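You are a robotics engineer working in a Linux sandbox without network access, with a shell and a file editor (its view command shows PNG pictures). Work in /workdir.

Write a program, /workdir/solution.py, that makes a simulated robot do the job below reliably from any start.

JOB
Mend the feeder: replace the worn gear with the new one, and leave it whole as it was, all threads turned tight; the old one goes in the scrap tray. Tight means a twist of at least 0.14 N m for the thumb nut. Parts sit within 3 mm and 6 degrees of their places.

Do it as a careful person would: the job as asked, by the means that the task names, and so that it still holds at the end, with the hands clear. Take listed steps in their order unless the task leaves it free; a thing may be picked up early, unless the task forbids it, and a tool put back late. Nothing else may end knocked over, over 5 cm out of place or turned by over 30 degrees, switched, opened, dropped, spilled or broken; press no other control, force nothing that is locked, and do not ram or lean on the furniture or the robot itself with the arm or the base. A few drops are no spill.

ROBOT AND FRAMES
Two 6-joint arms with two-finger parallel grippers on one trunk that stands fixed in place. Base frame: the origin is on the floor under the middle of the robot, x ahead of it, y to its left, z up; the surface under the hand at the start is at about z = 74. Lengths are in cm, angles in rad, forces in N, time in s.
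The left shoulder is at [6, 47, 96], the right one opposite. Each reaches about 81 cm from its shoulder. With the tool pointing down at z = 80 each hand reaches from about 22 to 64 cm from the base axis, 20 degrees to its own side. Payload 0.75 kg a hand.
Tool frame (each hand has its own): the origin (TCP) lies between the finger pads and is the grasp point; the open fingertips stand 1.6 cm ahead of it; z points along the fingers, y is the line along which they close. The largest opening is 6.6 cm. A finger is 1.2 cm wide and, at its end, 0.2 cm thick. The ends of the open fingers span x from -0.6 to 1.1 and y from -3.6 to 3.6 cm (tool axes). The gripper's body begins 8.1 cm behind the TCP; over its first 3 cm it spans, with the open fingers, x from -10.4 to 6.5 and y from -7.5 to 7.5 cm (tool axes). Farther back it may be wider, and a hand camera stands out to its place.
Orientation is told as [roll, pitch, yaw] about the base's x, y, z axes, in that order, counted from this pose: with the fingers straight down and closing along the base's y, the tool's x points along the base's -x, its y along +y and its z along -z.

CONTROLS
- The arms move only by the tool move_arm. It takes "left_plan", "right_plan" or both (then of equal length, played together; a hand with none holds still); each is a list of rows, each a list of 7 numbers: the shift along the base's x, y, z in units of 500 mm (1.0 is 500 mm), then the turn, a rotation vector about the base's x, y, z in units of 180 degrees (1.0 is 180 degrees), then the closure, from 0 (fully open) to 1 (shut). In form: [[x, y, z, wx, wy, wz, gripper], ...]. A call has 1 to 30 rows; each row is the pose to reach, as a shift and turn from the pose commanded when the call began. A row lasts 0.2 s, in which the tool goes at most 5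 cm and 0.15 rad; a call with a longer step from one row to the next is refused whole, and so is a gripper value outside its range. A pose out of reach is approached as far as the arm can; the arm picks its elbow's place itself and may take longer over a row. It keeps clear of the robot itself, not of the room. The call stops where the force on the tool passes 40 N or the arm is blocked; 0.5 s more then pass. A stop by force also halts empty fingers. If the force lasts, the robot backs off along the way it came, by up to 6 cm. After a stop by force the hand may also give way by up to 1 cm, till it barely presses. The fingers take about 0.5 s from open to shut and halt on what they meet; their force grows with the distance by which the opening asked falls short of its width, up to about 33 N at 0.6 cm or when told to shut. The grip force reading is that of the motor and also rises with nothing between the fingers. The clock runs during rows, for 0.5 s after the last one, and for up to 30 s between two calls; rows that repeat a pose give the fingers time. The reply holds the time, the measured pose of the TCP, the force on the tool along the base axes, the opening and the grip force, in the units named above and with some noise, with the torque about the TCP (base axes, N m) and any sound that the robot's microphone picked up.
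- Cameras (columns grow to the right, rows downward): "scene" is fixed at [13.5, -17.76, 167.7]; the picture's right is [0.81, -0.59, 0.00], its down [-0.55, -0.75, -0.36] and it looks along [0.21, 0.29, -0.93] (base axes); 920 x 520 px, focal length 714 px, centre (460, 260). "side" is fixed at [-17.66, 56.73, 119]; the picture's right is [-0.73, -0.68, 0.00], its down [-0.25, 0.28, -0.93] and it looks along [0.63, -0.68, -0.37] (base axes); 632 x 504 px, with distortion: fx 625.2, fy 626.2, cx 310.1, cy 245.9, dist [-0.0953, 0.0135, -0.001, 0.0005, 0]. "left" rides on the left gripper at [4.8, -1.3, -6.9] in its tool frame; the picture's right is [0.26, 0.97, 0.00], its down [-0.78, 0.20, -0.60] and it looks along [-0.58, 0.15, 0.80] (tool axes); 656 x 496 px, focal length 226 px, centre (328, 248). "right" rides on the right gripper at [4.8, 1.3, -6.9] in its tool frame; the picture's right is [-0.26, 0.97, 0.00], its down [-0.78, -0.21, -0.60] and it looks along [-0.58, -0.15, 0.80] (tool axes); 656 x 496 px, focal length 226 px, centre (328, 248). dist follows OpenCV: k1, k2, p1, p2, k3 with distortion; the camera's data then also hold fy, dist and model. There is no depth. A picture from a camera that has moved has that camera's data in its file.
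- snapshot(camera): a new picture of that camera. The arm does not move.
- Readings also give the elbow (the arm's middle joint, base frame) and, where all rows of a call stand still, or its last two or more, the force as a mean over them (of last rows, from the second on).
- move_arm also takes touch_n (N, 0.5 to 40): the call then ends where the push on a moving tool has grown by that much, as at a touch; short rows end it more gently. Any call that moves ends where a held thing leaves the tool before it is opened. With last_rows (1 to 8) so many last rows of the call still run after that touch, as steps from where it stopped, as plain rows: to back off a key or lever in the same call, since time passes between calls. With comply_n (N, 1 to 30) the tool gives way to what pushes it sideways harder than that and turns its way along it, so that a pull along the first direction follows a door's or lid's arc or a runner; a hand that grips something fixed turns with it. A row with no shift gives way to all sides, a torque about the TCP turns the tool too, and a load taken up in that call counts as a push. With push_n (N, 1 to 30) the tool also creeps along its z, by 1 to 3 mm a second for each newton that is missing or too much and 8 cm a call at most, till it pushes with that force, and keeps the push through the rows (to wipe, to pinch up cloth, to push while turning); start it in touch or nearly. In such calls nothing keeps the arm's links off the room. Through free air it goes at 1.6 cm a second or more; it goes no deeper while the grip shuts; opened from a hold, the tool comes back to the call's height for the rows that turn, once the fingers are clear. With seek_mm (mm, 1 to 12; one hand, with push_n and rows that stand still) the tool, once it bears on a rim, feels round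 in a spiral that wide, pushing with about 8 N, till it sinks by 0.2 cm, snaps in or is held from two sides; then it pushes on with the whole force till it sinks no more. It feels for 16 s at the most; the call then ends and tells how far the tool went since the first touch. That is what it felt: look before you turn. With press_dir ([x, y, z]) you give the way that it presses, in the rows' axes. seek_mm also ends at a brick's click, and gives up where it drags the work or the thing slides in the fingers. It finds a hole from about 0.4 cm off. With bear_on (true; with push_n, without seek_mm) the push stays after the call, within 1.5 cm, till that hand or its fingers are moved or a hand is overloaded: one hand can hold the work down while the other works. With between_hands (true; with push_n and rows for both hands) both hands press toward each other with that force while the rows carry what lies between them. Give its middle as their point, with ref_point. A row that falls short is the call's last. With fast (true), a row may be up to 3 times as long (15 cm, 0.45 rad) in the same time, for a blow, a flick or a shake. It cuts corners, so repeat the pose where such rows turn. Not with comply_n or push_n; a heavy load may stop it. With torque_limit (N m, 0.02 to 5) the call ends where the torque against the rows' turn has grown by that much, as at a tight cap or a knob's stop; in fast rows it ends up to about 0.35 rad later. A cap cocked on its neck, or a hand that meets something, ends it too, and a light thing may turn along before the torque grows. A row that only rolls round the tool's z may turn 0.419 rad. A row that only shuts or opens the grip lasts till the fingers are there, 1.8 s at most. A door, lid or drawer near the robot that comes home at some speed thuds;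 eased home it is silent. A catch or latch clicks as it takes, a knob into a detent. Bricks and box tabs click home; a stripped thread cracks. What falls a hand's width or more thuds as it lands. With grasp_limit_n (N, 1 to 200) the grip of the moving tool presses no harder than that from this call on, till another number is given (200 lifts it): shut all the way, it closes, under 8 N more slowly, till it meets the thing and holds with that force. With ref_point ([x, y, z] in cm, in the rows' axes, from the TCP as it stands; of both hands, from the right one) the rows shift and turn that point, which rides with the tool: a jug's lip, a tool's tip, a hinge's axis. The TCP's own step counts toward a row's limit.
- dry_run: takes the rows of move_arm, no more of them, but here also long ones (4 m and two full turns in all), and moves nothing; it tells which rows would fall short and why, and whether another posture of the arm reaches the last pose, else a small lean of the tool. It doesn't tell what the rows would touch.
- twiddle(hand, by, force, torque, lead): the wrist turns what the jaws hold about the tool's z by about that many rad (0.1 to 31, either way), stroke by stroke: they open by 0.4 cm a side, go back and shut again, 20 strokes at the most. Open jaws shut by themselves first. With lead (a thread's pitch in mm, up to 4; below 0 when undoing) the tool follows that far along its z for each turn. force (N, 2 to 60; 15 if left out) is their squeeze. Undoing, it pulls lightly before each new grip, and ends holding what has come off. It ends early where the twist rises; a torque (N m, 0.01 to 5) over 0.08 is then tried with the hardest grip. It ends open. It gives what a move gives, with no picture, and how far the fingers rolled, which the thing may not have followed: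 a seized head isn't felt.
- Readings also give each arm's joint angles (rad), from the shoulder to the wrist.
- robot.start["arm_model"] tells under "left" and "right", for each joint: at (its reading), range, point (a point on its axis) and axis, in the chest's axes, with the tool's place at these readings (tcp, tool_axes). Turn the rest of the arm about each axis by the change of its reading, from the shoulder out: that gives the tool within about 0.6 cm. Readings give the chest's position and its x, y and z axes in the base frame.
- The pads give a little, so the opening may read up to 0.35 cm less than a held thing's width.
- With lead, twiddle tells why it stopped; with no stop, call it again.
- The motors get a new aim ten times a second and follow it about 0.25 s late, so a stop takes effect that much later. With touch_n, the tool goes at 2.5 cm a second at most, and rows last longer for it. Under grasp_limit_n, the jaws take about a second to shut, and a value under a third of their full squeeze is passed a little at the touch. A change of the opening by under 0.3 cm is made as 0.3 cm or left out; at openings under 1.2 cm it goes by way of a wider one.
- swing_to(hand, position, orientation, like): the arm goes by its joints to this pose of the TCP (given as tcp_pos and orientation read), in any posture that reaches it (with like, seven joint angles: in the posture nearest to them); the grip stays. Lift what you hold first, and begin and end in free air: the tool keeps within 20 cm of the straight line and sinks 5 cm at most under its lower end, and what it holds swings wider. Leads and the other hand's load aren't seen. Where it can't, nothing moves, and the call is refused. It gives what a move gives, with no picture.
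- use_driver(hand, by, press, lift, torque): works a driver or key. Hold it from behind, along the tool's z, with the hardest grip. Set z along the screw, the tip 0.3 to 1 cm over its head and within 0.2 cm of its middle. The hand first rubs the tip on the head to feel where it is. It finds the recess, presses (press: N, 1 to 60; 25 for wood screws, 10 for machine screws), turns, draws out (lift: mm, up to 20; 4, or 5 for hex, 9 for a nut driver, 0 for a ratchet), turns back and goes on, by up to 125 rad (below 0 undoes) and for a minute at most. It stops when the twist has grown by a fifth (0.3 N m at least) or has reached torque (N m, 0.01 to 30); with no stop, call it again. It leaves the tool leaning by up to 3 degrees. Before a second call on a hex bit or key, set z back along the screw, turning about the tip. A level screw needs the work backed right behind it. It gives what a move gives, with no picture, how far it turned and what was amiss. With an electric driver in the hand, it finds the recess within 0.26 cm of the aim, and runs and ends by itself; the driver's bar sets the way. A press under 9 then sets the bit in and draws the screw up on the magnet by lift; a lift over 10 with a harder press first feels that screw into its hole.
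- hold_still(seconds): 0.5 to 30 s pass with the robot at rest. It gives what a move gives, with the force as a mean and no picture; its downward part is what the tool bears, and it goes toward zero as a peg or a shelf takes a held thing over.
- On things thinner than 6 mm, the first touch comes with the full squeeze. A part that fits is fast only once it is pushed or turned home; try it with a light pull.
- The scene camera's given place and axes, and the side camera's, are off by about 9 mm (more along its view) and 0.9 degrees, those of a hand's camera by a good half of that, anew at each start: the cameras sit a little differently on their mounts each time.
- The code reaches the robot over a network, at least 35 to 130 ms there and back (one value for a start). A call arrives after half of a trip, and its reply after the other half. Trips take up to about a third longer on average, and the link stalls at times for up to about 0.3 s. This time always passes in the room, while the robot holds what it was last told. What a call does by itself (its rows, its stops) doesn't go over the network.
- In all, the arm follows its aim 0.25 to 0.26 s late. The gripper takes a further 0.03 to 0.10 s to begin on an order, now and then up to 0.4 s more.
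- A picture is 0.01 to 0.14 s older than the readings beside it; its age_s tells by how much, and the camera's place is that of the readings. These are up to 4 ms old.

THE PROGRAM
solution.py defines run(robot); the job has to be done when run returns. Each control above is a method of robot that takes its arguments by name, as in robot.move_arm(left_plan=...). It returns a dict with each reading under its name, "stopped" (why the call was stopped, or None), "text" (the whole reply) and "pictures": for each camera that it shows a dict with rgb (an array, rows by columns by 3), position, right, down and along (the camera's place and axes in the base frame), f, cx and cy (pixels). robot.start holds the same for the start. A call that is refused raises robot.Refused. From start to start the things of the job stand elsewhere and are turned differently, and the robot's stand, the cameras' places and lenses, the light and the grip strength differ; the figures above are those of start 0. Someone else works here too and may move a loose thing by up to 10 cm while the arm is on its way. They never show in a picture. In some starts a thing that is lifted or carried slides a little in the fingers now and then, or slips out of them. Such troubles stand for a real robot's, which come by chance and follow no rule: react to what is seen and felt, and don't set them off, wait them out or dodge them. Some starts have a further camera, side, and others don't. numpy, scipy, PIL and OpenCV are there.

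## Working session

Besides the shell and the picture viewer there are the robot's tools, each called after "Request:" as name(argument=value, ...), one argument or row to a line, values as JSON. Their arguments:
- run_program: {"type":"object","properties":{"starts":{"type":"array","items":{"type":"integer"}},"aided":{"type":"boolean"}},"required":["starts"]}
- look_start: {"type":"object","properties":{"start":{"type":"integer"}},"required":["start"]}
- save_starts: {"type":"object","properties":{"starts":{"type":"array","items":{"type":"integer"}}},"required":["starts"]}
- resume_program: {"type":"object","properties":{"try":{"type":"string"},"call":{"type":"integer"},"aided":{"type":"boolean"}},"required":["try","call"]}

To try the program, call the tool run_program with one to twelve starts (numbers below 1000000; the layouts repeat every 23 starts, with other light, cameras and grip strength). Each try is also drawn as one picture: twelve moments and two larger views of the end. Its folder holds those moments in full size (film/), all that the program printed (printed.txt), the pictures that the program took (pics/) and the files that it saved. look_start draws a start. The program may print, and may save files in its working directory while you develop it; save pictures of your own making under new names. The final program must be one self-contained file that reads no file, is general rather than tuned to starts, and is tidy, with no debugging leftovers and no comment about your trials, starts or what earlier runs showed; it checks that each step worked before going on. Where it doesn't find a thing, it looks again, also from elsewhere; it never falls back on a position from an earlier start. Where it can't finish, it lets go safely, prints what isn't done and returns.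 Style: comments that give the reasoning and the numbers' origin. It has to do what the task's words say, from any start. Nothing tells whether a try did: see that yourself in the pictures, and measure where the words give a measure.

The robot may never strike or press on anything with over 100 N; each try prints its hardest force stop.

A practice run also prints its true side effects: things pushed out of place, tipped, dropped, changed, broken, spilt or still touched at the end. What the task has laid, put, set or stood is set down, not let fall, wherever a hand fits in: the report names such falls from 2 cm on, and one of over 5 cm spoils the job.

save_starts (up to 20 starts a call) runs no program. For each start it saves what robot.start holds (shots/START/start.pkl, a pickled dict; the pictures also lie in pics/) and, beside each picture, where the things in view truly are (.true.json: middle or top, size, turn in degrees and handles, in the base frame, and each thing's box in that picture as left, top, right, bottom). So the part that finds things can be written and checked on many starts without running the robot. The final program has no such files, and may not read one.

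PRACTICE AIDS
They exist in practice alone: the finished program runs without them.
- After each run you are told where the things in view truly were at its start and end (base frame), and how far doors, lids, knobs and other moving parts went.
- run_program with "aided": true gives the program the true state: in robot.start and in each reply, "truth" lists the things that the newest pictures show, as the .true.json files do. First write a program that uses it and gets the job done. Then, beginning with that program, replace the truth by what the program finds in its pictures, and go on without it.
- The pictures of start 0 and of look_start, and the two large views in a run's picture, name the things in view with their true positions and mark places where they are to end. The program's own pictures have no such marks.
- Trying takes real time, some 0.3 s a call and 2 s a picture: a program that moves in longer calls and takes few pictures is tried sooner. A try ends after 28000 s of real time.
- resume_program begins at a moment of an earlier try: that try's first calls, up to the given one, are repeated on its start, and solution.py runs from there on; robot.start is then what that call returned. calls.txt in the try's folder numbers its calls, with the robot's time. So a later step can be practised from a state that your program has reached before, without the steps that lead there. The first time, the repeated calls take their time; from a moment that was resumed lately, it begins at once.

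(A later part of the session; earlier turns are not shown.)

Request:
run_program(
  starts=[2070,2064,2066,2067],
  aided=true,
)

```text
start 2070: the program ran to its end; ended at 264 s after 192 calls; force stops 0; side effects: none; picture: runs/054_start2070/film.png
truly, at the start (base frame, cm): new gear middle [28.9, 13.4, 75.4], turned -53.0 degrees; feeder cover middle [41.0, 5.0, 81.6], turned -90.0 degrees; thumb nut middle [41.0, 1.7, 82.7], turned -90.0 degrees; feed wheel middle [41.0, 5.0, 83.2], turned -90.0 degrees; worn gear middle [41.0, 5.0, 80.0], turned -90.0 degrees; scrap tray top [41.4, -10.9, 74.4], turned -109.0 degrees; scrap tray middle [41.4, -10.9, 75.1], turned -109.0 degrees; spares dish middle [28.9, 13.4, 74.6], turned -53.0 degrees; blue fuse middle [37.5, 35.2, 75.8], turned -90.0 degrees; terminal block middle [43.0, 35.2, 75.8], turned -90.0 degrees; feeder leaflet middle [62.1, 1.6, 87.3], turned -91.0 degrees; red fuse middle [37.5, 40.8, 75.8], turned -90.0 degrees; module stand middle [43.0, 38.0, 74.7], turned -90.0 degrees; terminal block middle [43.0, 40.8, 75.8], turned -90.0 degrees; memory card middle [48.5, 38.0, 76.2], turned -90.0 degrees
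truly, at the end (base frame, cm): new gear middle [29.8, 2.2, 75.0], turned -81.0 degrees; feeder cover middle [41.0, 5.0, 81.6], turned -90.0 degrees; thumb nut middle [41.0, 1.7, 82.7], turned -90.0 degrees; feed wheel middle [41.0, 5.0, 83.2], turned -90.0 degrees; worn gear middle [41.0, 5.0, 80.0], turned -90.0 degrees; scrap tray top [41.4, -10.9, 74.4], turned -109.0 degrees; red fuse middle [37.5, 40.8, 75.8], turned -90.0 degrees; blue fuse middle [37.5, 35.2, 75.8], turned -90.0 degrees; fan bridge middle [27.0, 59.0, 74.7], turned -87.0 degrees; terminal block middle [43.0, 40.8, 75.8], turned -90.0 degrees; terminal block middle [43.0, 35.2, 75.8], turned -90.0 degrees; module stand middle [43.0, 38.0, 74.7], turned -90.0 degrees; memory card middle [48.5, 38.0, 76.2], turned -90.0 degrees; printer controller middle [43.5, 59.0, 76.5], turned -90.0 degrees; spares dish middle [28.8, 13.3, 74.6], turned -53.0 degrees; scrap tray middle [41.4, -10.9, 75.1], turned -109.0 degrees
Trying again: the new gear was dropped.
Trying again: the new gear was dropped.
Trying again: the new gear was dropped.
Trying again: the new gear was dropped.

start 2064: the program ran to its end; ended at 321 s after 171 calls; force stops 0; side effects: none; picture: runs/054_start2064/film.png
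truly, at the start (base frame, cm): new gear middle [32.7, 19.2, 75.4], turned -60.0 degrees; feeder cover middle [41.0, 10.0, 81.6], turned -90.0 degrees; thumb nut middle [41.0, 6.7, 82.7], turned -90.0 degrees; feed wheel middle [41.0, 10.0, 83.2], turned -90.0 degrees; worn gear middle [41.0, 10.0, 80.0], turned -90.0 degrees; scrap tray top [45.5, -1.1, 74.4], turned -65.0 degrees; scrap tray middle [45.5, -1.1, 75.1], turned -65.0 degrees; spares dish middle [32.7, 19.2, 74.6], turned -60.0 degrees; blue fuse middle [37.5, 40.2, 75.8], turned -90.0 degrees; terminal block middle [43.0, 40.2, 75.8], turned -90.0 degrees; red fuse middle [37.5, 45.8, 75.8], turned -90.0 degrees; memory card middle [48.5, 43.0, 76.2], turned -90.0 degrees; module stand middle [43.0, 43.0, 74.7], turned -90.0 degrees; terminal block middle [43.0, 45.8, 75.8], turned -90.0 degrees; feeder leaflet middle [66.4, 12.4, 87.3], turned -90.0 degrees
truly, at the end (base frame, cm): new gear middle [31.8, 15.3, 75.8], turned -37.0 degrees; feeder cover middle [41.0, 10.0, 81.6], turned -90.0 degrees; thumb nut middle [41.0, 6.7, 82.7], turned -90.0 degrees; feed wheel middle [41.0, 10.0, 83.2], turned -90.0 degrees; worn gear middle [41.0, 10.0, 80.0], turned -90.0 degrees; scrap tray top [45.5, -1.1, 74.4], turned -65.0 degrees; red fuse middle [37.5, 45.8, 75.8], turned -90.0 degrees; blue fuse middle [37.5, 40.2, 75.8], turned -90.0 degrees; terminal block middle [43.0, 45.8, 75.8], turned -90.0 degrees; terminal block middle [43.0, 40.2, 75.8], turned -90.0 degrees; module stand middle [43.0, 43.0, 74.7], turned -90.0 degrees; memory card middle [48.5, 43.0, 76.2], turned -90.0 degrees; fan bridge middle [27.0, 64.0, 74.7], turned -87.0 degrees; spares dish middle [32.7, 19.1, 74.6],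 turned -60.0 degrees; printer controller middle [43.5, 64.0, 76.5], turned -90.0 degrees
Trying again: the new gear was dropped.
Trying again: the new gear was dropped.
Not finished: all tries to put on 3 the new gear have failed.
Not done: put on 3 the new gear

start 2066: the program ran to its end; ended at 278 s after 186 calls; force stops 0; side effects: none; picture: runs/054_start2066/film.png
truly, at the start (base frame, cm): new gear middle [35.1, 22.7, 75.4], turned -53.0 degrees; feeder cover middle [46.0, 10.0, 81.6], turned -90.0 degrees; thumb nut middle [46.0, 6.7, 82.7], turned -90.0 degrees; feed wheel middle [46.0, 10.0, 83.2], turned -90.0 degrees; worn gear middle [46.0, 10.0, 80.0], turned -90.0 degrees; scrap tray top [33.5, 7.7, 74.4], turned 58.0 degrees; blue fuse middle [42.5, 40.2, 75.8], turned -90.0 degrees; terminal block middle [48.0, 40.2, 75.8], turned -90.0 degrees; red fuse middle [42.5, 45.8, 75.8], turned -90.0 degrees; scrap tray middle [33.5, 7.7, 75.1], turned 58.0 degrees; spares dish middle [35.1, 22.7, 74.6], turned -53.0 degrees; terminal block middle [48.0, 45.8, 75.8], turned -90.0 degrees; memory card middle [53.5, 43.0, 76.2], turned -90.0 degrees; module stand middle [48.0, 43.0, 74.7], turned -90.0 degrees; feeder leaflet middle [64.0, 9.2, 87.3], turned -92.0 degrees; printer controller middle [48.5, 64.0, 76.5], turned -90.0 degrees
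truly, at the end (base frame, cm): new gear middle [45.7, 24.2, 75.0], turned 129.0 degrees; feeder cover middle [46.0, 10.0, 81.6], turned -90.0 degrees; thumb nut middle [46.0, 6.7, 82.7], turned -90.0 degrees; feed wheel middle [46.0, 10.0, 83.2], turned -90.0 degrees; worn gear middle [46.0, 10.0, 80.0], turned -90.0 degrees; scrap tray top [33.5, 7.7, 74.4], turned 58.0 degrees; red fuse middle [42.5, 45.8, 75.8], turned -90.0 degrees; blue fuse middle [42.5, 40.2, 75.8], turned -90.0 degrees; terminal block middle [48.0, 45.8, 75.8], turned -90.0 degrees; terminal block middle [48.0, 40.2, 75.8], turned -90.0 degrees; module stand middle [48.0, 43.0, 74.7], turned -90.0 degrees; spares dish middle [35.0, 22.7, 74.6], turned -53.0 degrees; memory card middle [53.5, 43.0, 76.2], turned -90.0 degrees
Trying again: the new gear was dropped.
Trying again: the new gear was dropped.
Trying again: the new gear was dropped.
Trying again: the new gear was dropped.

start 2067: the program ran to its end; ended at 325 s after 211 calls; force stops 0; side effects: none; picture: runs/054_start2067/film.png
truly, at the start (base frame, cm): new gear middle [35.3, 14.2, 75.4], turned -120.0 degrees; feeder cover middle [46.0, 10.0, 81.6], turned -90.0 degrees; thumb nut middle [46.0, 6.7, 82.7], turned -90.0 degrees; feed wheel middle [46.0, 10.0, 83.2], turned -90.0 degrees; worn gear middle [46.0, 10.0, 80.0], turned -90.0 degrees; scrap tray top [51.8, -1.9, 74.4], turned -93.0 degrees; spares dish middle [35.3, 14.2, 74.6], turned -120.0 degrees; blue fuse middle [42.5, 40.2, 75.8], turned -90.0 degrees; scrap tray middle [51.8, -1.9, 75.1], turned -93.0 degrees; terminal block middle [48.0, 40.2, 75.8], turned -90.0 degrees; red fuse middle [42.5, 45.8, 75.8], turned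 -90.0 degrees; module stand middle [48.0, 43.0, 74.7], turned -90.0 degrees; terminal block middle [48.0, 45.8, 75.8], turned -90.0 degrees; memory card middle [53.5, 43.0, 76.2], turned -90.0 degrees; feeder leaflet middle [68.6, 2.8, 87.3], turned -91.0 degrees
truly, at the end (base frame, cm): new gear middle [35.4, 1.8, 75.0], turned 78.0 degrees; feeder cover middle [46.0, 10.0, 81.6], turned -90.0 degrees; thumb nut middle [46.0, 6.7, 82.7], turned -90.0 degrees; feed wheel middle [46.0, 10.0, 83.2], turned -90.0 degrees; worn gear middle [46.0, 10.0, 80.0], turned -90.0 degrees; scrap tray top [51.8, -1.9, 74.4], turned -93.0 degrees; red fuse middle [42.5, 45.8, 75.8], turned -90.0 degrees; blue fuse middle [42.5, 40.2, 75.8], turned -90.0 degrees; terminal block middle [48.0, 45.8, 75.8], turned -90.0 degrees; terminal block middle [48.0, 40.2, 75.8], turned -90.0 degrees; fan bridge middle [32.0, 64.0, 74.7], turned -87.0 degrees; module stand middle [48.0, 43.0, 74.7], turned -90.0 degrees; memory card middle [53.5, 43.0, 76.2], turned -90.0 degrees; printer controller middle [48.5, 64.0, 76.5], turned -90.0 degrees; spares dish middle [35.3, 14.2, 74.6], turned -120.0 degrees
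Trying again: the new gear was dropped.
Trying again: the new gear was dropped.
Trying again: the new gear slipped out of the fingers.
Trying again: the new gear was dropped.
Trying again: the new gear slipped out of the fingers.
```

```bash
cd /workdir; for s in 2064; do echo "#### $s"; grep -E '^(MOVE|DROP|spot|stance|REPLAN|shut|MISHAP|sight|lay|PIC)|TRUE' runs/054_start$s/log.txt | cut -c1-170 | sed -n 18,95p; done; for s in 2070 2066 2067; do echo "#### $s"; grep -E '^(DROP|spot|stance|REPLAN|MISHAP)' runs/054_start$s/log.txt | cut -c1-100 ; done
```

```text
#### 2064
DROP new [2.49 2.49 0.  ] 0.00
MISHAP the new gear was dropped #37
MOVE get clear of new #37
MOVE find new #41
PIC k006_scene
sight dish ['0.78 [-8.13  9.22]', '0.78 [-8.15  9.21]', '0.78 [-8.14  9.21]', '0.78 [-8.14  9.21]']
      TRUE dish [-8.3  9.2 -0. ] est-true [0.17 0.02 0.  ] yaw -60.00 tilt 0 est tilt 0.00
sight new ['0.71 [-7.69 12.61]', '0.68 [-7.67 12.69]', '0.57 [-7.68 12.58]', '0.55 [-7.69 12.61]', '0.51 [-7.63 13.02]']
      TRUE new [-7.   12.6   0.41] est-true [-0.81  0.01 -0.01] yaw 129.00 tilt 0 est tilt 0.00
MOVE put on 4 new #44
stance new yaw -90.39 lean 0.00 to axis 0.00 room 0.50 cost 6.00
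PIC k007_new_pick_up
spot dish 1.69 tilt 0.00 [-8.22  9.1  -0.1 ] moved [-0.09 -0.12 -0.1 ]
      TRUE dish [-8.3  9.2 -0. ] est-true [ 0.08 -0.1  -0.1 ] yaw -60.00 tilt 0 est tilt 0.00
spot new 1.73 tilt 0.00 [-6.89 12.6   0.4 ] moved [ 0.92 -0.   -0.  ]
      TRUE new [-7.   12.6   0.41] est-true [ 0.11  0.   -0.01] yaw 129.00 tilt 0 est tilt 0.00
PIC k008_new_pick_up
spot dish 1.79 tilt 0.00 [-8.21  9.06 -0.09] moved [ 0.01 -0.03  0.01]
      TRUE dish [-8.3  9.2 -0. ] est-true [ 0.09 -0.14 -0.09] yaw -60.00 tilt 0 est tilt 0.00
spot new 1.71 tilt 0.00 [-6.89 12.55  0.42] moved [ 0.   -0.05  0.02]
      TRUE new [-7.   12.6   0.41] est-true [ 0.11 -0.05  0.01] yaw 129.00 tilt 0 est tilt 0.00
shut #61 p [-6.9  12.29  1.68] off [-0.01 -0.01] lean [-0.7  0.3] B 3.9 F [-3  2] tw -0.09 w 1.46 q2 2.03 lead [ -3  -7 -10  -1  -1   3]
DROP new [-2.49 -2.49  0.  ] 30.00
MISHAP the new gear was dropped #72
MOVE get clear of new #72
MOVE find new #76
PIC k009_scene
sight dish ['0.77 [-8.13  9.1 ]', '0.77 [-8.12  9.11]', '0.77 [-8.14  9.1 ]', '0.76 [-8.13  9.11]']
      TRUE dish [-8.3  9.1 -0. ] est-true [0.17 0.   0.  ] yaw -60.00 tilt 0 est tilt 0.00
sight new ['0.84 [-9.57  5.86]', '0.80 [-9.58  5.79]', '0.79 [-9.53  5.93]', '0.67 [-9.57  5.86]', '0.63 [-9.58  5.79]']
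      TRUE new [-9.2   5.3   0.81] est-true [-0.49  0.58 -0.41] yaw -37.00 tilt 26 est tilt 0.00
MOVE put on 3 new #79
stance new yaw -90.39 lean 0.00 to axis 0.00 room 0.50 cost 6.00
PIC k010_new_pick_up
spot dish 1.89 tilt 0.00 [-8.11  9.05 -0.04] moved [ 0.01 -0.05 -0.04]
      TRUE dish [-8.3  9.1 -0. ] est-true [ 0.19 -0.05 -0.04] yaw -60.00 tilt 0 est tilt 0.00
spot new 1.12 tilt 0.00 [-9.25  5.52  0.42] moved [ 0.43 -0.35  0.02]
      TRUE new [-9.2   5.3   0.81] est-true [-0.05  0.22 -0.39] yaw -37.00 tilt 26 est tilt 0.00
PIC k011_new_pick_up
spot dish 1.85 tilt 0.00 [-8.11  9.   -0.02] moved [ 0.   -0.06  0.02]
      TRUE dish [-8.3  9.1 -0. ] est-true [ 0.19 -0.1  -0.02] yaw -60.00 tilt 0 est tilt 0.00
spot new 1.08 tilt 96.00 [-8.34  5.7   1.58] moved [0.91 0.18 1.16]
      TRUE new [-9.2   5.3   0.81] est-true [ 0.09 -0.21 -0.32] yaw -37.00 tilt 26 est tilt 96.00
REPLAN True -7.04 0.15
MOVE put on 3 new #88
stance new yaw 38.52 lean 38.00 to axis 58.00 room -0.09 cost 26.17
PIC k012_new_pick_up
spot dish 1.47 tilt 0.00 [-8.37  9.1  -0.15] moved [-0.26  0.1  -0.13]
      TRUE dish [-8.3  9.1 -0. ] est-true [-0.07 -0.   -0.15] yaw -60.00 tilt 0 est tilt 0.00
spot new 1.27 tilt 96.00 [-9.42  4.46  1.74] moved [-1.08 -1.24  0.16]
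      TRUE new [-9.2   5.3   0.81] est-true [ 0.08  0.1  -0.17] yaw -37.00 tilt 26 est tilt 96.00
REPLAN True -0.08 -0.39
MOVE put on 3 new #93
stance new yaw -107.47 lean 28.50 to axis 67.50 room -0.00 cost 22.93
PIC k013_new_pick_up
spot dish 1.86 tilt 0.00 [-8.24  9.13 -0.04] moved [0.13 0.03 0.11]
      TRUE dish [-8.3  9.1 -0. ] est-true [ 0.06  0.03 -0.04] yaw -60.00 tilt 0 est tilt 0.00
spot new 1.44 tilt 96.00 [-8.85  5.77  1.48] moved [ 0.56  1.31 -0.26]
      TRUE new [-9.2   5.3   0.81] est-true [-0.09 -0.42 -0.43] yaw -37.00 tilt 26 est tilt 96.00
REPLAN True -0.19 -0.30
MOVE put on 3 new #98
stance new yaw -26.30 lean 38.00 to axis 94.72 room 0.29 cost 27.90
PIC k014_new_pick_up
spot dish 1.56 tilt 0.00 [-8.2   9.19 -0.04] moved [ 0.05  0.06 -0.  ]
      TRUE dish [-8.3  9.1 -0. ] est-true [ 0.1   0.09 -0.04] yaw -60.00 tilt 0 est tilt 0.00
spot new 1.34 tilt 96.00 [-9.93  4.96  1.68] moved [-1.08 -0.81  0.2 ]
      TRUE new [-9.2   5.3   0.81] est-true [ 0.19  0.01 -0.22] yaw -37.00 tilt 26 est tilt 96.00
REPLAN True -0.32 -0.01
MOVE put on 3 new #104
stance new yaw 110.85 lean 38.00 to axis 94.72 room 0.29 cost 27.91
PIC k015_new_pick_up
spot dish 1.88 tilt 0.00 [-8.22  9.12 -0.04] moved [-0.02 -0.07 -0.  ]
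      TRUE dish [-8.3  9.1 -0. ] est-true [ 0.08  0.02 -0.04] yaw -60.00 tilt 0 est tilt 0.00
spot new 1.23 tilt 96.00 [-10.06   4.72   1.65] moved [-0.12 -0.23 -0.03]
      TRUE new [-9.2   5.3   0.81] est-true [ 0.05 -0.19 -0.25] yaw -37.00 tilt 26 est tilt 96.00
PIC k016_new_pick_up
spot dish 1.82 tilt 0.00 [-8.22  9.13 -0.07] moved [-0.    0.01 -0.03]
      TRUE dish [-8.3  9.1 -0. ] est-true [ 0.08  0.03 -0.07] yaw -60.00 tilt 0 est tilt 0.00
#### 2070
stance new yaw -89.79 lean 0.00 to axis 0.00 room 1.85 cost 0.00
spot new 1.76 tilt 0.00 [-12.25   8.29   0.44] moved [-0.06 -0.05  0.04]
spot new 1.77 tilt 0.00 [-12.22   8.33   0.47] moved [0.03 0.04 0.04]
DROP new [-2.49 -1.3   0.  ] 30.00
MISHAP the new gear was dropped #35
stance new yaw -89.79 lean 0.00 to axis 0.00 room 0.50 cost 6.00
spot dish 1.92 tilt 0.00 [-12.24   8.34   0.02] moved [-0.11 -0.02  0.02]
spot new 1.48 tilt 0.00 [-13.37   5.07   0.48] moved [0.04 0.08 0.08]
spot dish 1.92 tilt 0.00 [-12.25   8.34  -0.01] moved [-0.01  0.01 -0.03]
spot new 1.58 tilt 0.00 [-13.37   5.08   0.47] moved [-0.    0.01 -0.01]
DROP new [-0.5  -2.49  0.  ] 0.00
MISHAP the new gear was dropped #72
stance new yaw -59.79 lean 0.00 to axis 0.00 room 1.20 cost 2.32
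spot dish 1.89 tilt 0.00 [-12.26   8.34  -0.03] moved [-0.11 -0.   -0.03]
spot new 1.65 tilt 0.00 [-11.56   6.4    0.41] moved [0.01 0.07 0.01]
spot dish 1.90 tilt 0.00 [-12.25   8.34  -0.01] moved [ 0.   -0.01  0.02]
spot new 1.68 tilt 0.00 [-11.56   6.39   0.43] moved [ 0.   -0.01  0.01]
DROP new [-2.49  2.49  0.  ] 30.00
MISHAP the new gear was dropped #103
stance new yaw -89.79 lean 0.00 to axis 0.00 room 0.50 cost 6.00
spot dish 1.90 tilt 0.00 [-12.28   8.32  -0.02] moved [-0.11 -0.02 -0.02]
spot new 1.66 tilt 0.00 [-16.14   8.7    0.41] moved [0.01 0.09 0.01]
spot dish 1.84 tilt 0.00 [-12.27   8.3    0.  ] moved [ 0.01 -0.02  0.03]
spot new 1.54 tilt 0.00 [-16.14   8.66   0.4 ] moved [ 0.   -0.04 -0.01]
DROP new [2.49 1.9  0.  ] 45.00
MISHAP the new gear was dropped #142
stance new yaw -89.79 lean 0.00 to axis 0.00 room 0.50 cost 6.00
spot dish 1.83 tilt 0.00 [-12.33   8.29   0.02] moved [0.02 0.05 0.02]
spot new 1.65 tilt 0.00 [-12.36  11.1    0.41] moved [-0.05  0.03  0.01]
spot dish 1.83 tilt 0.00 [-12.35   8.28   0.01] moved [-0.02 -0.01 -0.01]
spot new 1.69 tilt 0.00 [-12.38  11.08   0.4 ] moved [-0.02 -0.02 -0.  ]
spot new 1.64 tilt 0.00 [-11.2   -2.85  -0.04] moved [-0.01  0.17 -0.04]
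#### 2066
stance new yaw -90.53 lean 0.00 to axis 0.00 room 1.90 cost 0.00
spot new 1.73 tilt 0.00 [-10.87  12.6    0.47] moved [-0.2  -0.08  0.07]
spot new 1.79 tilt 0.00 [-10.86  12.65   0.52] moved [0.   0.05 0.05]
DROP new [ 0.58 -2.49  0.  ] 45.00
MISHAP the new gear was dropped #38
stance new yaw -90.53 lean 0.00 to axis 0.00 room 0.50 cost 6.00
spot dish 1.92 tilt 0.00 [-10.87  12.58  -0.07] moved [-0.19 -0.06 -0.07]
spot new 1.60 tilt 0.00 [-9.58  9.97  0.45] moved [-0.17 -0.15  0.05]
spot dish 1.90 tilt 0.00 [-10.83  12.54  -0.1 ] moved [ 0.04 -0.04 -0.03]
spot new 1.62 tilt 0.00 [-9.57  9.97  0.46] moved [ 0.01 -0.    0.01]
DROP new [-1.77  2.49  0.  ] 0.00
MISHAP the new gear was dropped #71
stance new yaw -90.53 lean 0.00 to axis 0.00 room 0.50 cost 6.00
spot dish 1.82 tilt 0.00 [-10.8   12.45  -0.1 ] moved [-0.19 -0.15 -0.1 ]
spot new 1.69 tilt 0.00 [-13.77  13.66   0.44] moved [-0.26 -0.11  0.04]
spot dish 1.79 tilt 0.00 [-10.78  12.4   -0.13] moved [ 0.02 -0.05 -0.03]
spot new 1.77 tilt 0.00 [-13.76  13.61   0.4 ] moved [ 0.   -0.05 -0.04]
DROP new [-2.49 -2.49  0.  ] 30.00
MISHAP the new gear was dropped #102
stance new yaw -90.53 lean 0.00 to axis 0.00 room 0.76 cost 4.41
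spot dish 1.92 tilt 0.00 [-10.9   12.63  -0.1 ] moved [-0.21 -0.06 -0.1 ]
spot new 1.76 tilt 0.00 [-11.16  10.31   0.47] moved [-0.2  -0.11  0.07]
spot dish 1.90 tilt 0.00 [-10.86  12.59  -0.09] moved [ 0.04 -0.04  0.01]
spot new 1.75 tilt 0.00 [-11.12  10.27   0.48] moved [ 0.04 -0.03  0.  ]
DROP new [-2.49  2.49  0.  ] 45.00
MISHAP the new gear was dropped #137
stance new yaw -90.53 lean 0.00 to axis 0.00 room 0.54 cost 5.74
spot dish 1.80 tilt 0.00 [-10.98  12.53  -0.11] moved [-0.2  -0.12 -0.11]
spot new 1.67 tilt 0.00 [-13.5   12.84   0.44] moved [-0.26 -0.15  0.04]
spot dish 1.84 tilt 0.00 [-10.95  12.51  -0.12] moved [ 0.04 -0.02 -0.01]
spot new 1.74 tilt 0.00 [-13.47  12.82   0.42] moved [ 0.03 -0.01 -0.02]
spot new 1.77 tilt 0.00 [-0.16 14.34  0.11] moved [ 0.05 -0.03  0.11]
#### 2067
stance new yaw -90.04 lean 0.00 to axis 0.00 room 1.47 cost 0.19
spot new 1.78 tilt 0.00 [-10.76   4.24   0.42] moved [-0.23  0.    0.02]
spot new 1.77 tilt 0.00 [-10.74   4.24   0.43] moved [ 0.03 -0.    0.01]
DROP new [1.64 2.49 0.  ] 45.00
MISHAP the new gear was dropped #36
stance new yaw -30.04 lean 0.00 to axis 0.00 room 1.20 cost 2.85
spot dish 1.83 tilt 0.00 [-10.62   4.13  -0.1 ] moved [-0.02 -0.06 -0.1 ]
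spot new 1.77 tilt 0.00 [-12.57   5.53   0.42] moved [-0.31  0.03  0.02]
spot dish 1.83 tilt 0.00 [-10.53   4.1   -0.16] moved [ 0.09 -0.03 -0.06]
spot new 1.83 tilt 0.00 [-12.54   5.54   0.41] moved [ 0.03  0.01 -0.02]
DROP new [2.49 2.49 0.  ] 0.00
MISHAP the new gear was dropped #67
stance new yaw -90.04 lean 0.00 to axis 0.00 room 0.50 cost 6.00
spot dish 1.80 tilt 0.00 [-10.8    4.11  -0.11] moved [-0.17 -0.08 -0.11]
spot new 1.72 tilt 0.00 [-11.47   7.44   0.39] moved [-0.22  0.14 -0.01]
spot dish 1.87 tilt 0.00 [-10.77   4.1   -0.11] moved [ 0.03 -0.   -0.  ]
spot new 1.73 tilt 0.00 [-11.47   7.46   0.4 ] moved [0.   0.02 0.01]
MISHAP the new gear slipped out of the fingers #94
stance new yaw -90.04 lean 0.00 to axis 0.00 room 5.30 cost 0.00
spot new 1.72 tilt 96.00 [-15.57  28.13   1.09] moved [-1.27 -0.    1.09]
REPLAN True -9.35 0.15
stance new yaw -158.11 lean 19.00 to axis 77.00 room 1.96 cost 15.16
spot new 1.58 tilt 96.00 [-15.83  28.12   1.07] moved [-0.25 -0.01 -0.02]
spot new 1.49 tilt 96.00 [-15.76  28.16   1.19] moved [0.07 0.04 0.11]
spot new 1.57 tilt 0.00 [-8.56 15.52  0.01] moved [-1.63 -0.28  0.01]
stance new yaw 179.96 lean 0.00 to axis 0.00 room 3.43 cost 0.00
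spot new 1.68 tilt 0.00 [-8.62 15.59  0.05] moved [-0.06  0.07  0.04]
spot new 1.68 tilt 0.00 [-8.61 15.57  0.04] moved [ 0.01 -0.02 -0.01]
DROP new [ 2.49 -2.49  0.  ] 0.00
MISHAP the new gear was dropped #172
stance new yaw 179.96 lean 0.00 to axis 0.00 room 0.50 cost 6.00
spot dish 1.72 tilt 0.00 [-10.76   4.22  -0.04] moved [-0.14  0.01 -0.04]
spot new 1.63 tilt 0.00 [-7.27  5.58  0.38] moved [-0.07  0.02 -0.02]
spot dish 1.75 tilt 0.00 [-10.76   4.19  -0.07] moved [-0.01 -0.03 -0.03]
spot new 1.70 tilt 0.00 [-7.3   5.54  0.32] moved [-0.03 -0.04 -0.07]
MISHAP the new gear slipped out of the fingers #203
```

```bash
cd /workdir; ls; ls dev; cat dev/final.sh dev/build.sh; wc -l src/*.py; diff -r src src_053 | head -300
```

```text
__pycache__
dev
pics
runs
shots
solution.py
src
src_025
src_028
src_031
src_034
src_042
src_043
src_046
src_053
start0
v
ba.py
brief.py
build.sh
c1.py
c2.py
c3.py
c4.py
c5.py
c6.py
c7.py
c8.py
d1.py
dims.py
e1.py
e10.py
e11.py
e2.py
e3.py
e4.py
e41.py
e43.py
e45.py
e46.py
e48.py
e49.py
e5.py
e50.py
e6.py
e7.py
e8.py
e9.py
ed.py
elbow.py
final.sh
final_034.py
final_042.py
final_043.py
final_046.py
final_053.py
first.py
g1.py
g2.py
g3.py
g4.py
g5.py
h1.py
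h2.py
h3.py
h4.py
h5.py
j1.py
j2.py
j3.py
j4.py
j5.py
kv.py
l1.py
m1.py
m2.py
m3.py
m4.py
m5.py
model0.py
mont.py
n1.py
n2.py
n3.py
n4.py
n45.py
n5.py
n6.py
p.sh
plot.py
pm.py
s1.py
s2.py
s3.py
s4.py
s5.py
src_old
story.py
sum.sh
t1.py
t10.py
t11.py
t12.py
t13.py
t14.py
t15.py
t16.py
t2.py
t3.py
t4.py
t5.py
t6.py
t7.py
t8.py
t9.py
twist.py
vis0.py
x_blind.py
x_dish.py
x_drop.py
x_fault.py
x_lapse.py
x_lean.py
x_mid.py
x_str.py
x_tip.py
xlib.py
#!/bin/bash
cd /workdir; cat src/[1-5]*.py | grep -v '#dbg' > solution.py; python3 -m py_compile solution.py
#!/bin/bash
cd /workdir; cat src/*.py "$@" > solution.py; python3 -m py_compile solution.py
   53 src/00_dbg.py
  167 src/10_geometry.py
  124 src/20_models.py
  300 src/30_vision.py
   39 src/35_bench.py
  447 src/40_hand.py
  808 src/50_job.py
 1938 total
diff -r src/00_dbg.py src_053/00_dbg.py
9c9
< NAMES = dict(wheel='feed wheel', nut='thumb nut', cover='feeder cover', worn='worn gear', new='new gear', tray='scrap tray', dish='spares dish')
---
> NAMES = dict(wheel='feed wheel', nut='thumb nut', cover='feeder cover', worn='worn gear', new='new gear', tray='scrap tray')
12c12
<         if t['name'] == name and 'centre' in t: return t
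---
>         if t['name'] == name: return t
27c27
<         h = dict(wheel=.8, nut=.69, cover=.4, worn=.99, new=.99, tray=1.1, dish=.6)[name]
---
>         h = dict(wheel=.8, nut=.69, cover=.4, worn=.99, new=.99)[name]
diff -r src/20_models.py src_053/20_models.py
9d8
< RIM = 1.2       # of the dish
13,19d11
< 
< def open_box(stuff, half, height):
<     """Four walls. The floor is left thin, lest it hide a part that is at first sought on the bench's level."""
<     walls = [box((half - 0.4, half), half, (0, height)) @ turn(UP * k * np.pi / 2) for k in range(4)]
<     return [Solid(stuff, points) for points in (box(half, half, (0, 0.02)), *walls)]
< 
< 
45,47c37,38
<     tray=open_box('red', 5.0, 2.2),
<     dish=open_box('grey', 4.25, RIM))
< INSIDE = dict(tray=4.6, dish=3.85)      # from their middles to their walls
---
>     tray=[Solid('red', box(5, 5, (0, FLOOR)))]
>     + [Solid('red', box((4.6, 5), 5, (0, 2.2)) @ turn(UP * k * np.pi / 2)) for k in range(4)])
85,94d75
< def highest(name, pose):
<     return max((pose @ piece.points)[:, 2].max() for piece in solids(MODEL[name]))
< 
< 
< def gap_between(points, bodies):
<     """How far points keep from these bodies; floors and feet don't count."""
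<     return min((piece.gap(pose.inv() @ points) for model, pose in bodies
<                 for piece in solids(model) if piece.points[:, 2].max() > FLOOR), default=np.inf)
< 
< 
117c98
<     """Points on what may strike things: the gripper body's face, the camera, the fingertips' way and their backs."""
---
>     """Points on what may strike things: the fingers' backs, the camera, and the gripper body's face."""
120d100
<     points += [(x, y, TIP) for x in (-0.2, 0.3, 0.8) for y in np.linspace(-opening / 2, opening / 2, 11)]
diff -r src/50_job.py src_053/50_job.py
15c15
<     return PARTS[name].title if name in PARTS else dict(tray='scrap tray', dish='spares dish')[name]
---
>     return PARTS[name].title if name in PARTS else 'scrap tray'
55,60d54
<     def inside(self, holder, place):
<         """How far a place is within the walls of the tray or the dish."""
<         if holder not in self.loose:
<             return -np.inf
<         return INSIDE[holder] - np.abs(self.loose[holder].inv() @ place)[:2].max()
< 
68c62
<         """A scene picture with both arms out of the way. The dish is only an obstacle, so it is never missed."""
---
>         """A scene picture with both arms out of the way."""
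70d63
<         self.forget('dish')
92c85
<                 self.last_seen = dict(tray=self.feeder.p, dish=self.feeder.p)
---
>                 self.last_seen = dict(tray=self.feeder.p, new=self.feeder.p)
137c130
<         rests = turns(dict(tray=90, dish=90, cover=180).get(name, 1), 10)
---
>         rests = turns(dict(tray=90, cover=180).get(name, 1), 10)
150c143,145
<         if name in PARTS and any(self.inside(holder, pose.p) > 0 for holder in INSIDE):
---
>         # A part with no bare bench round it lies in the dish or the tray.
>         around = pose @ (2.5 * np.array([rest.R[0] for rest in turns(360, 30)]))
>         if name != 'tray' and self.bench.bare[self.bench.cell(around)].mean() < 0.2:
165,168c160
<         if self.missing(view):
<             return
<         self.sight('dish', view, self.bodies())
<         if self.sight(name, view, self.bodies(), self.first_view):
---
>         if self.missing(view) or self.sight(name, view, self.bodies(), self.first_view):
203,211d194
<     def spot_walls(self, hand, view, place):
<         """Find the tray or the dish in a hand picture, if it has a wall within the fingers' way round a place."""
<         for holder in INSIDE:
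<             if abs(self.inside(holder, place)) < 3:
<                 known = self.loose[holder]
<                 with suppress(Mishap):
<                     self.spot(hand, view, holder, 45)
<                 self.loose.setdefault(holder, known)
< 
270,274c253,255
<         unknown = np.maximum(high - 3, self.bench.room[self.bench.cell(body)])
<         return min(self.bench.gap(points), high.min(), unknown.min(), gap_between(points, self.bodies(but)))
< 
<     def room(self, name, tool):
<         return self.clearance(tool, self.opening(name), but=name)
---
>         gaps = [self.bench.gap(points), high.min(), np.maximum(high - 3, self.bench.room[self.bench.cell(body)]).min()]
>         return min(gaps + [piece.gap(pose.inv() @ points) for model, pose in self.bodies(but)
>                            for piece in solids(model) if piece.points[:, 2].max() > FLOOR])
283c264,265
<         room = partial(self.room, name)
---
>         def room(tool):
>             return self.clearance(tool, self.opening(name), but=name)
392,401d373
<     def over_rim(self, name, tool):
<         """A grasp that would meet the dish is raised over its rim, if the pads then still find upright faces."""
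<         place, points = self.loose[name], tool @ gripper_points(self.opening(name))
<         level = BENCH + RIM + 0.25      # the hand's height is known to 0.2 cm
<         square = abs(place.R[2, 2]) > 0.9 or abs(place.R[:, 2] @ tool.R[:, 1]) > 0.5
<         cramped = 'dish' in self.loose and gap_between(points, [(MODEL['dish'], self.loose['dish'])]) < 0.4
<         if cramped and square and highest(name, place) > level + 0.25:
<             return tool.shifted(UP * max(level - points[:, 2].min(), 0))
<         return tool
< 
407,409c379,380
<         place, tools = self.loose[name], [self.over_rim(name, tool) for tool in self.grasps(name)]
<         plan = self.stance(hand, tools, name, self.laid_with.get(name, self.across), place.R[:, 2])
<         least_room = min(self.room(name, plan), 0.45) - 0.3
---
>         place = self.loose[name]
>         plan = self.stance(hand, self.grasps(name), name, self.laid_with.get(name, self.across), place.R[:, 2])
414,416c385
<             view = self.see(hand)
<             self.spot_walls(hand, view, place.p)
<             self.spot(hand, view, name, reach)
---
>             self.spot(hand, self.see(hand), name, reach)
418,420c387
<             tipped = angle_between(self.loose[name].R[:, 2], place.R[:, 2]) > 15 * DEG
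<             if tipped or self.room(name, tool) < least_room or not hand.allowed(tool):
<                 LOG('REPLAN', tipped, self.room(name, tool), least_room)  #dbg
---
>             if angle_between(self.loose[name].R[:, 2], place.R[:, 2]) > 15 * DEG or not hand.allowed(tool):
473,474c440,441
<         for other in self.loose.keys() - {'dish'}:
<             room = np.minimum(room, np.linalg.norm(grid - self.loose[other].p, axis=1) - radius_of(MODEL[other]))
---
>         for other, at in self.loose.items():
>             room = np.minimum(room, np.linalg.norm(grid - at.p, axis=1) - radius_of(MODEL[other]))
743c710,711
<         return 'worn' in self.loose and self.inside('tray', self.loose['worn'].p) > 0
---
>         both = 'tray' in self.loose and 'worn' in self.loose
>         return both and np.abs(self.loose['tray'].inv() @ self.loose['worn'].p)[:2].max() < 4.6
768c736
<         for name in ('tray', 'dish'):
---
>         for name in ('tray', 'new'):
770,771d737
<         self.last_seen['new'] = self.last_seen['dish']      # where spares are likeliest to be
<         self.sight('new', self.first_view, self.bodies())
```

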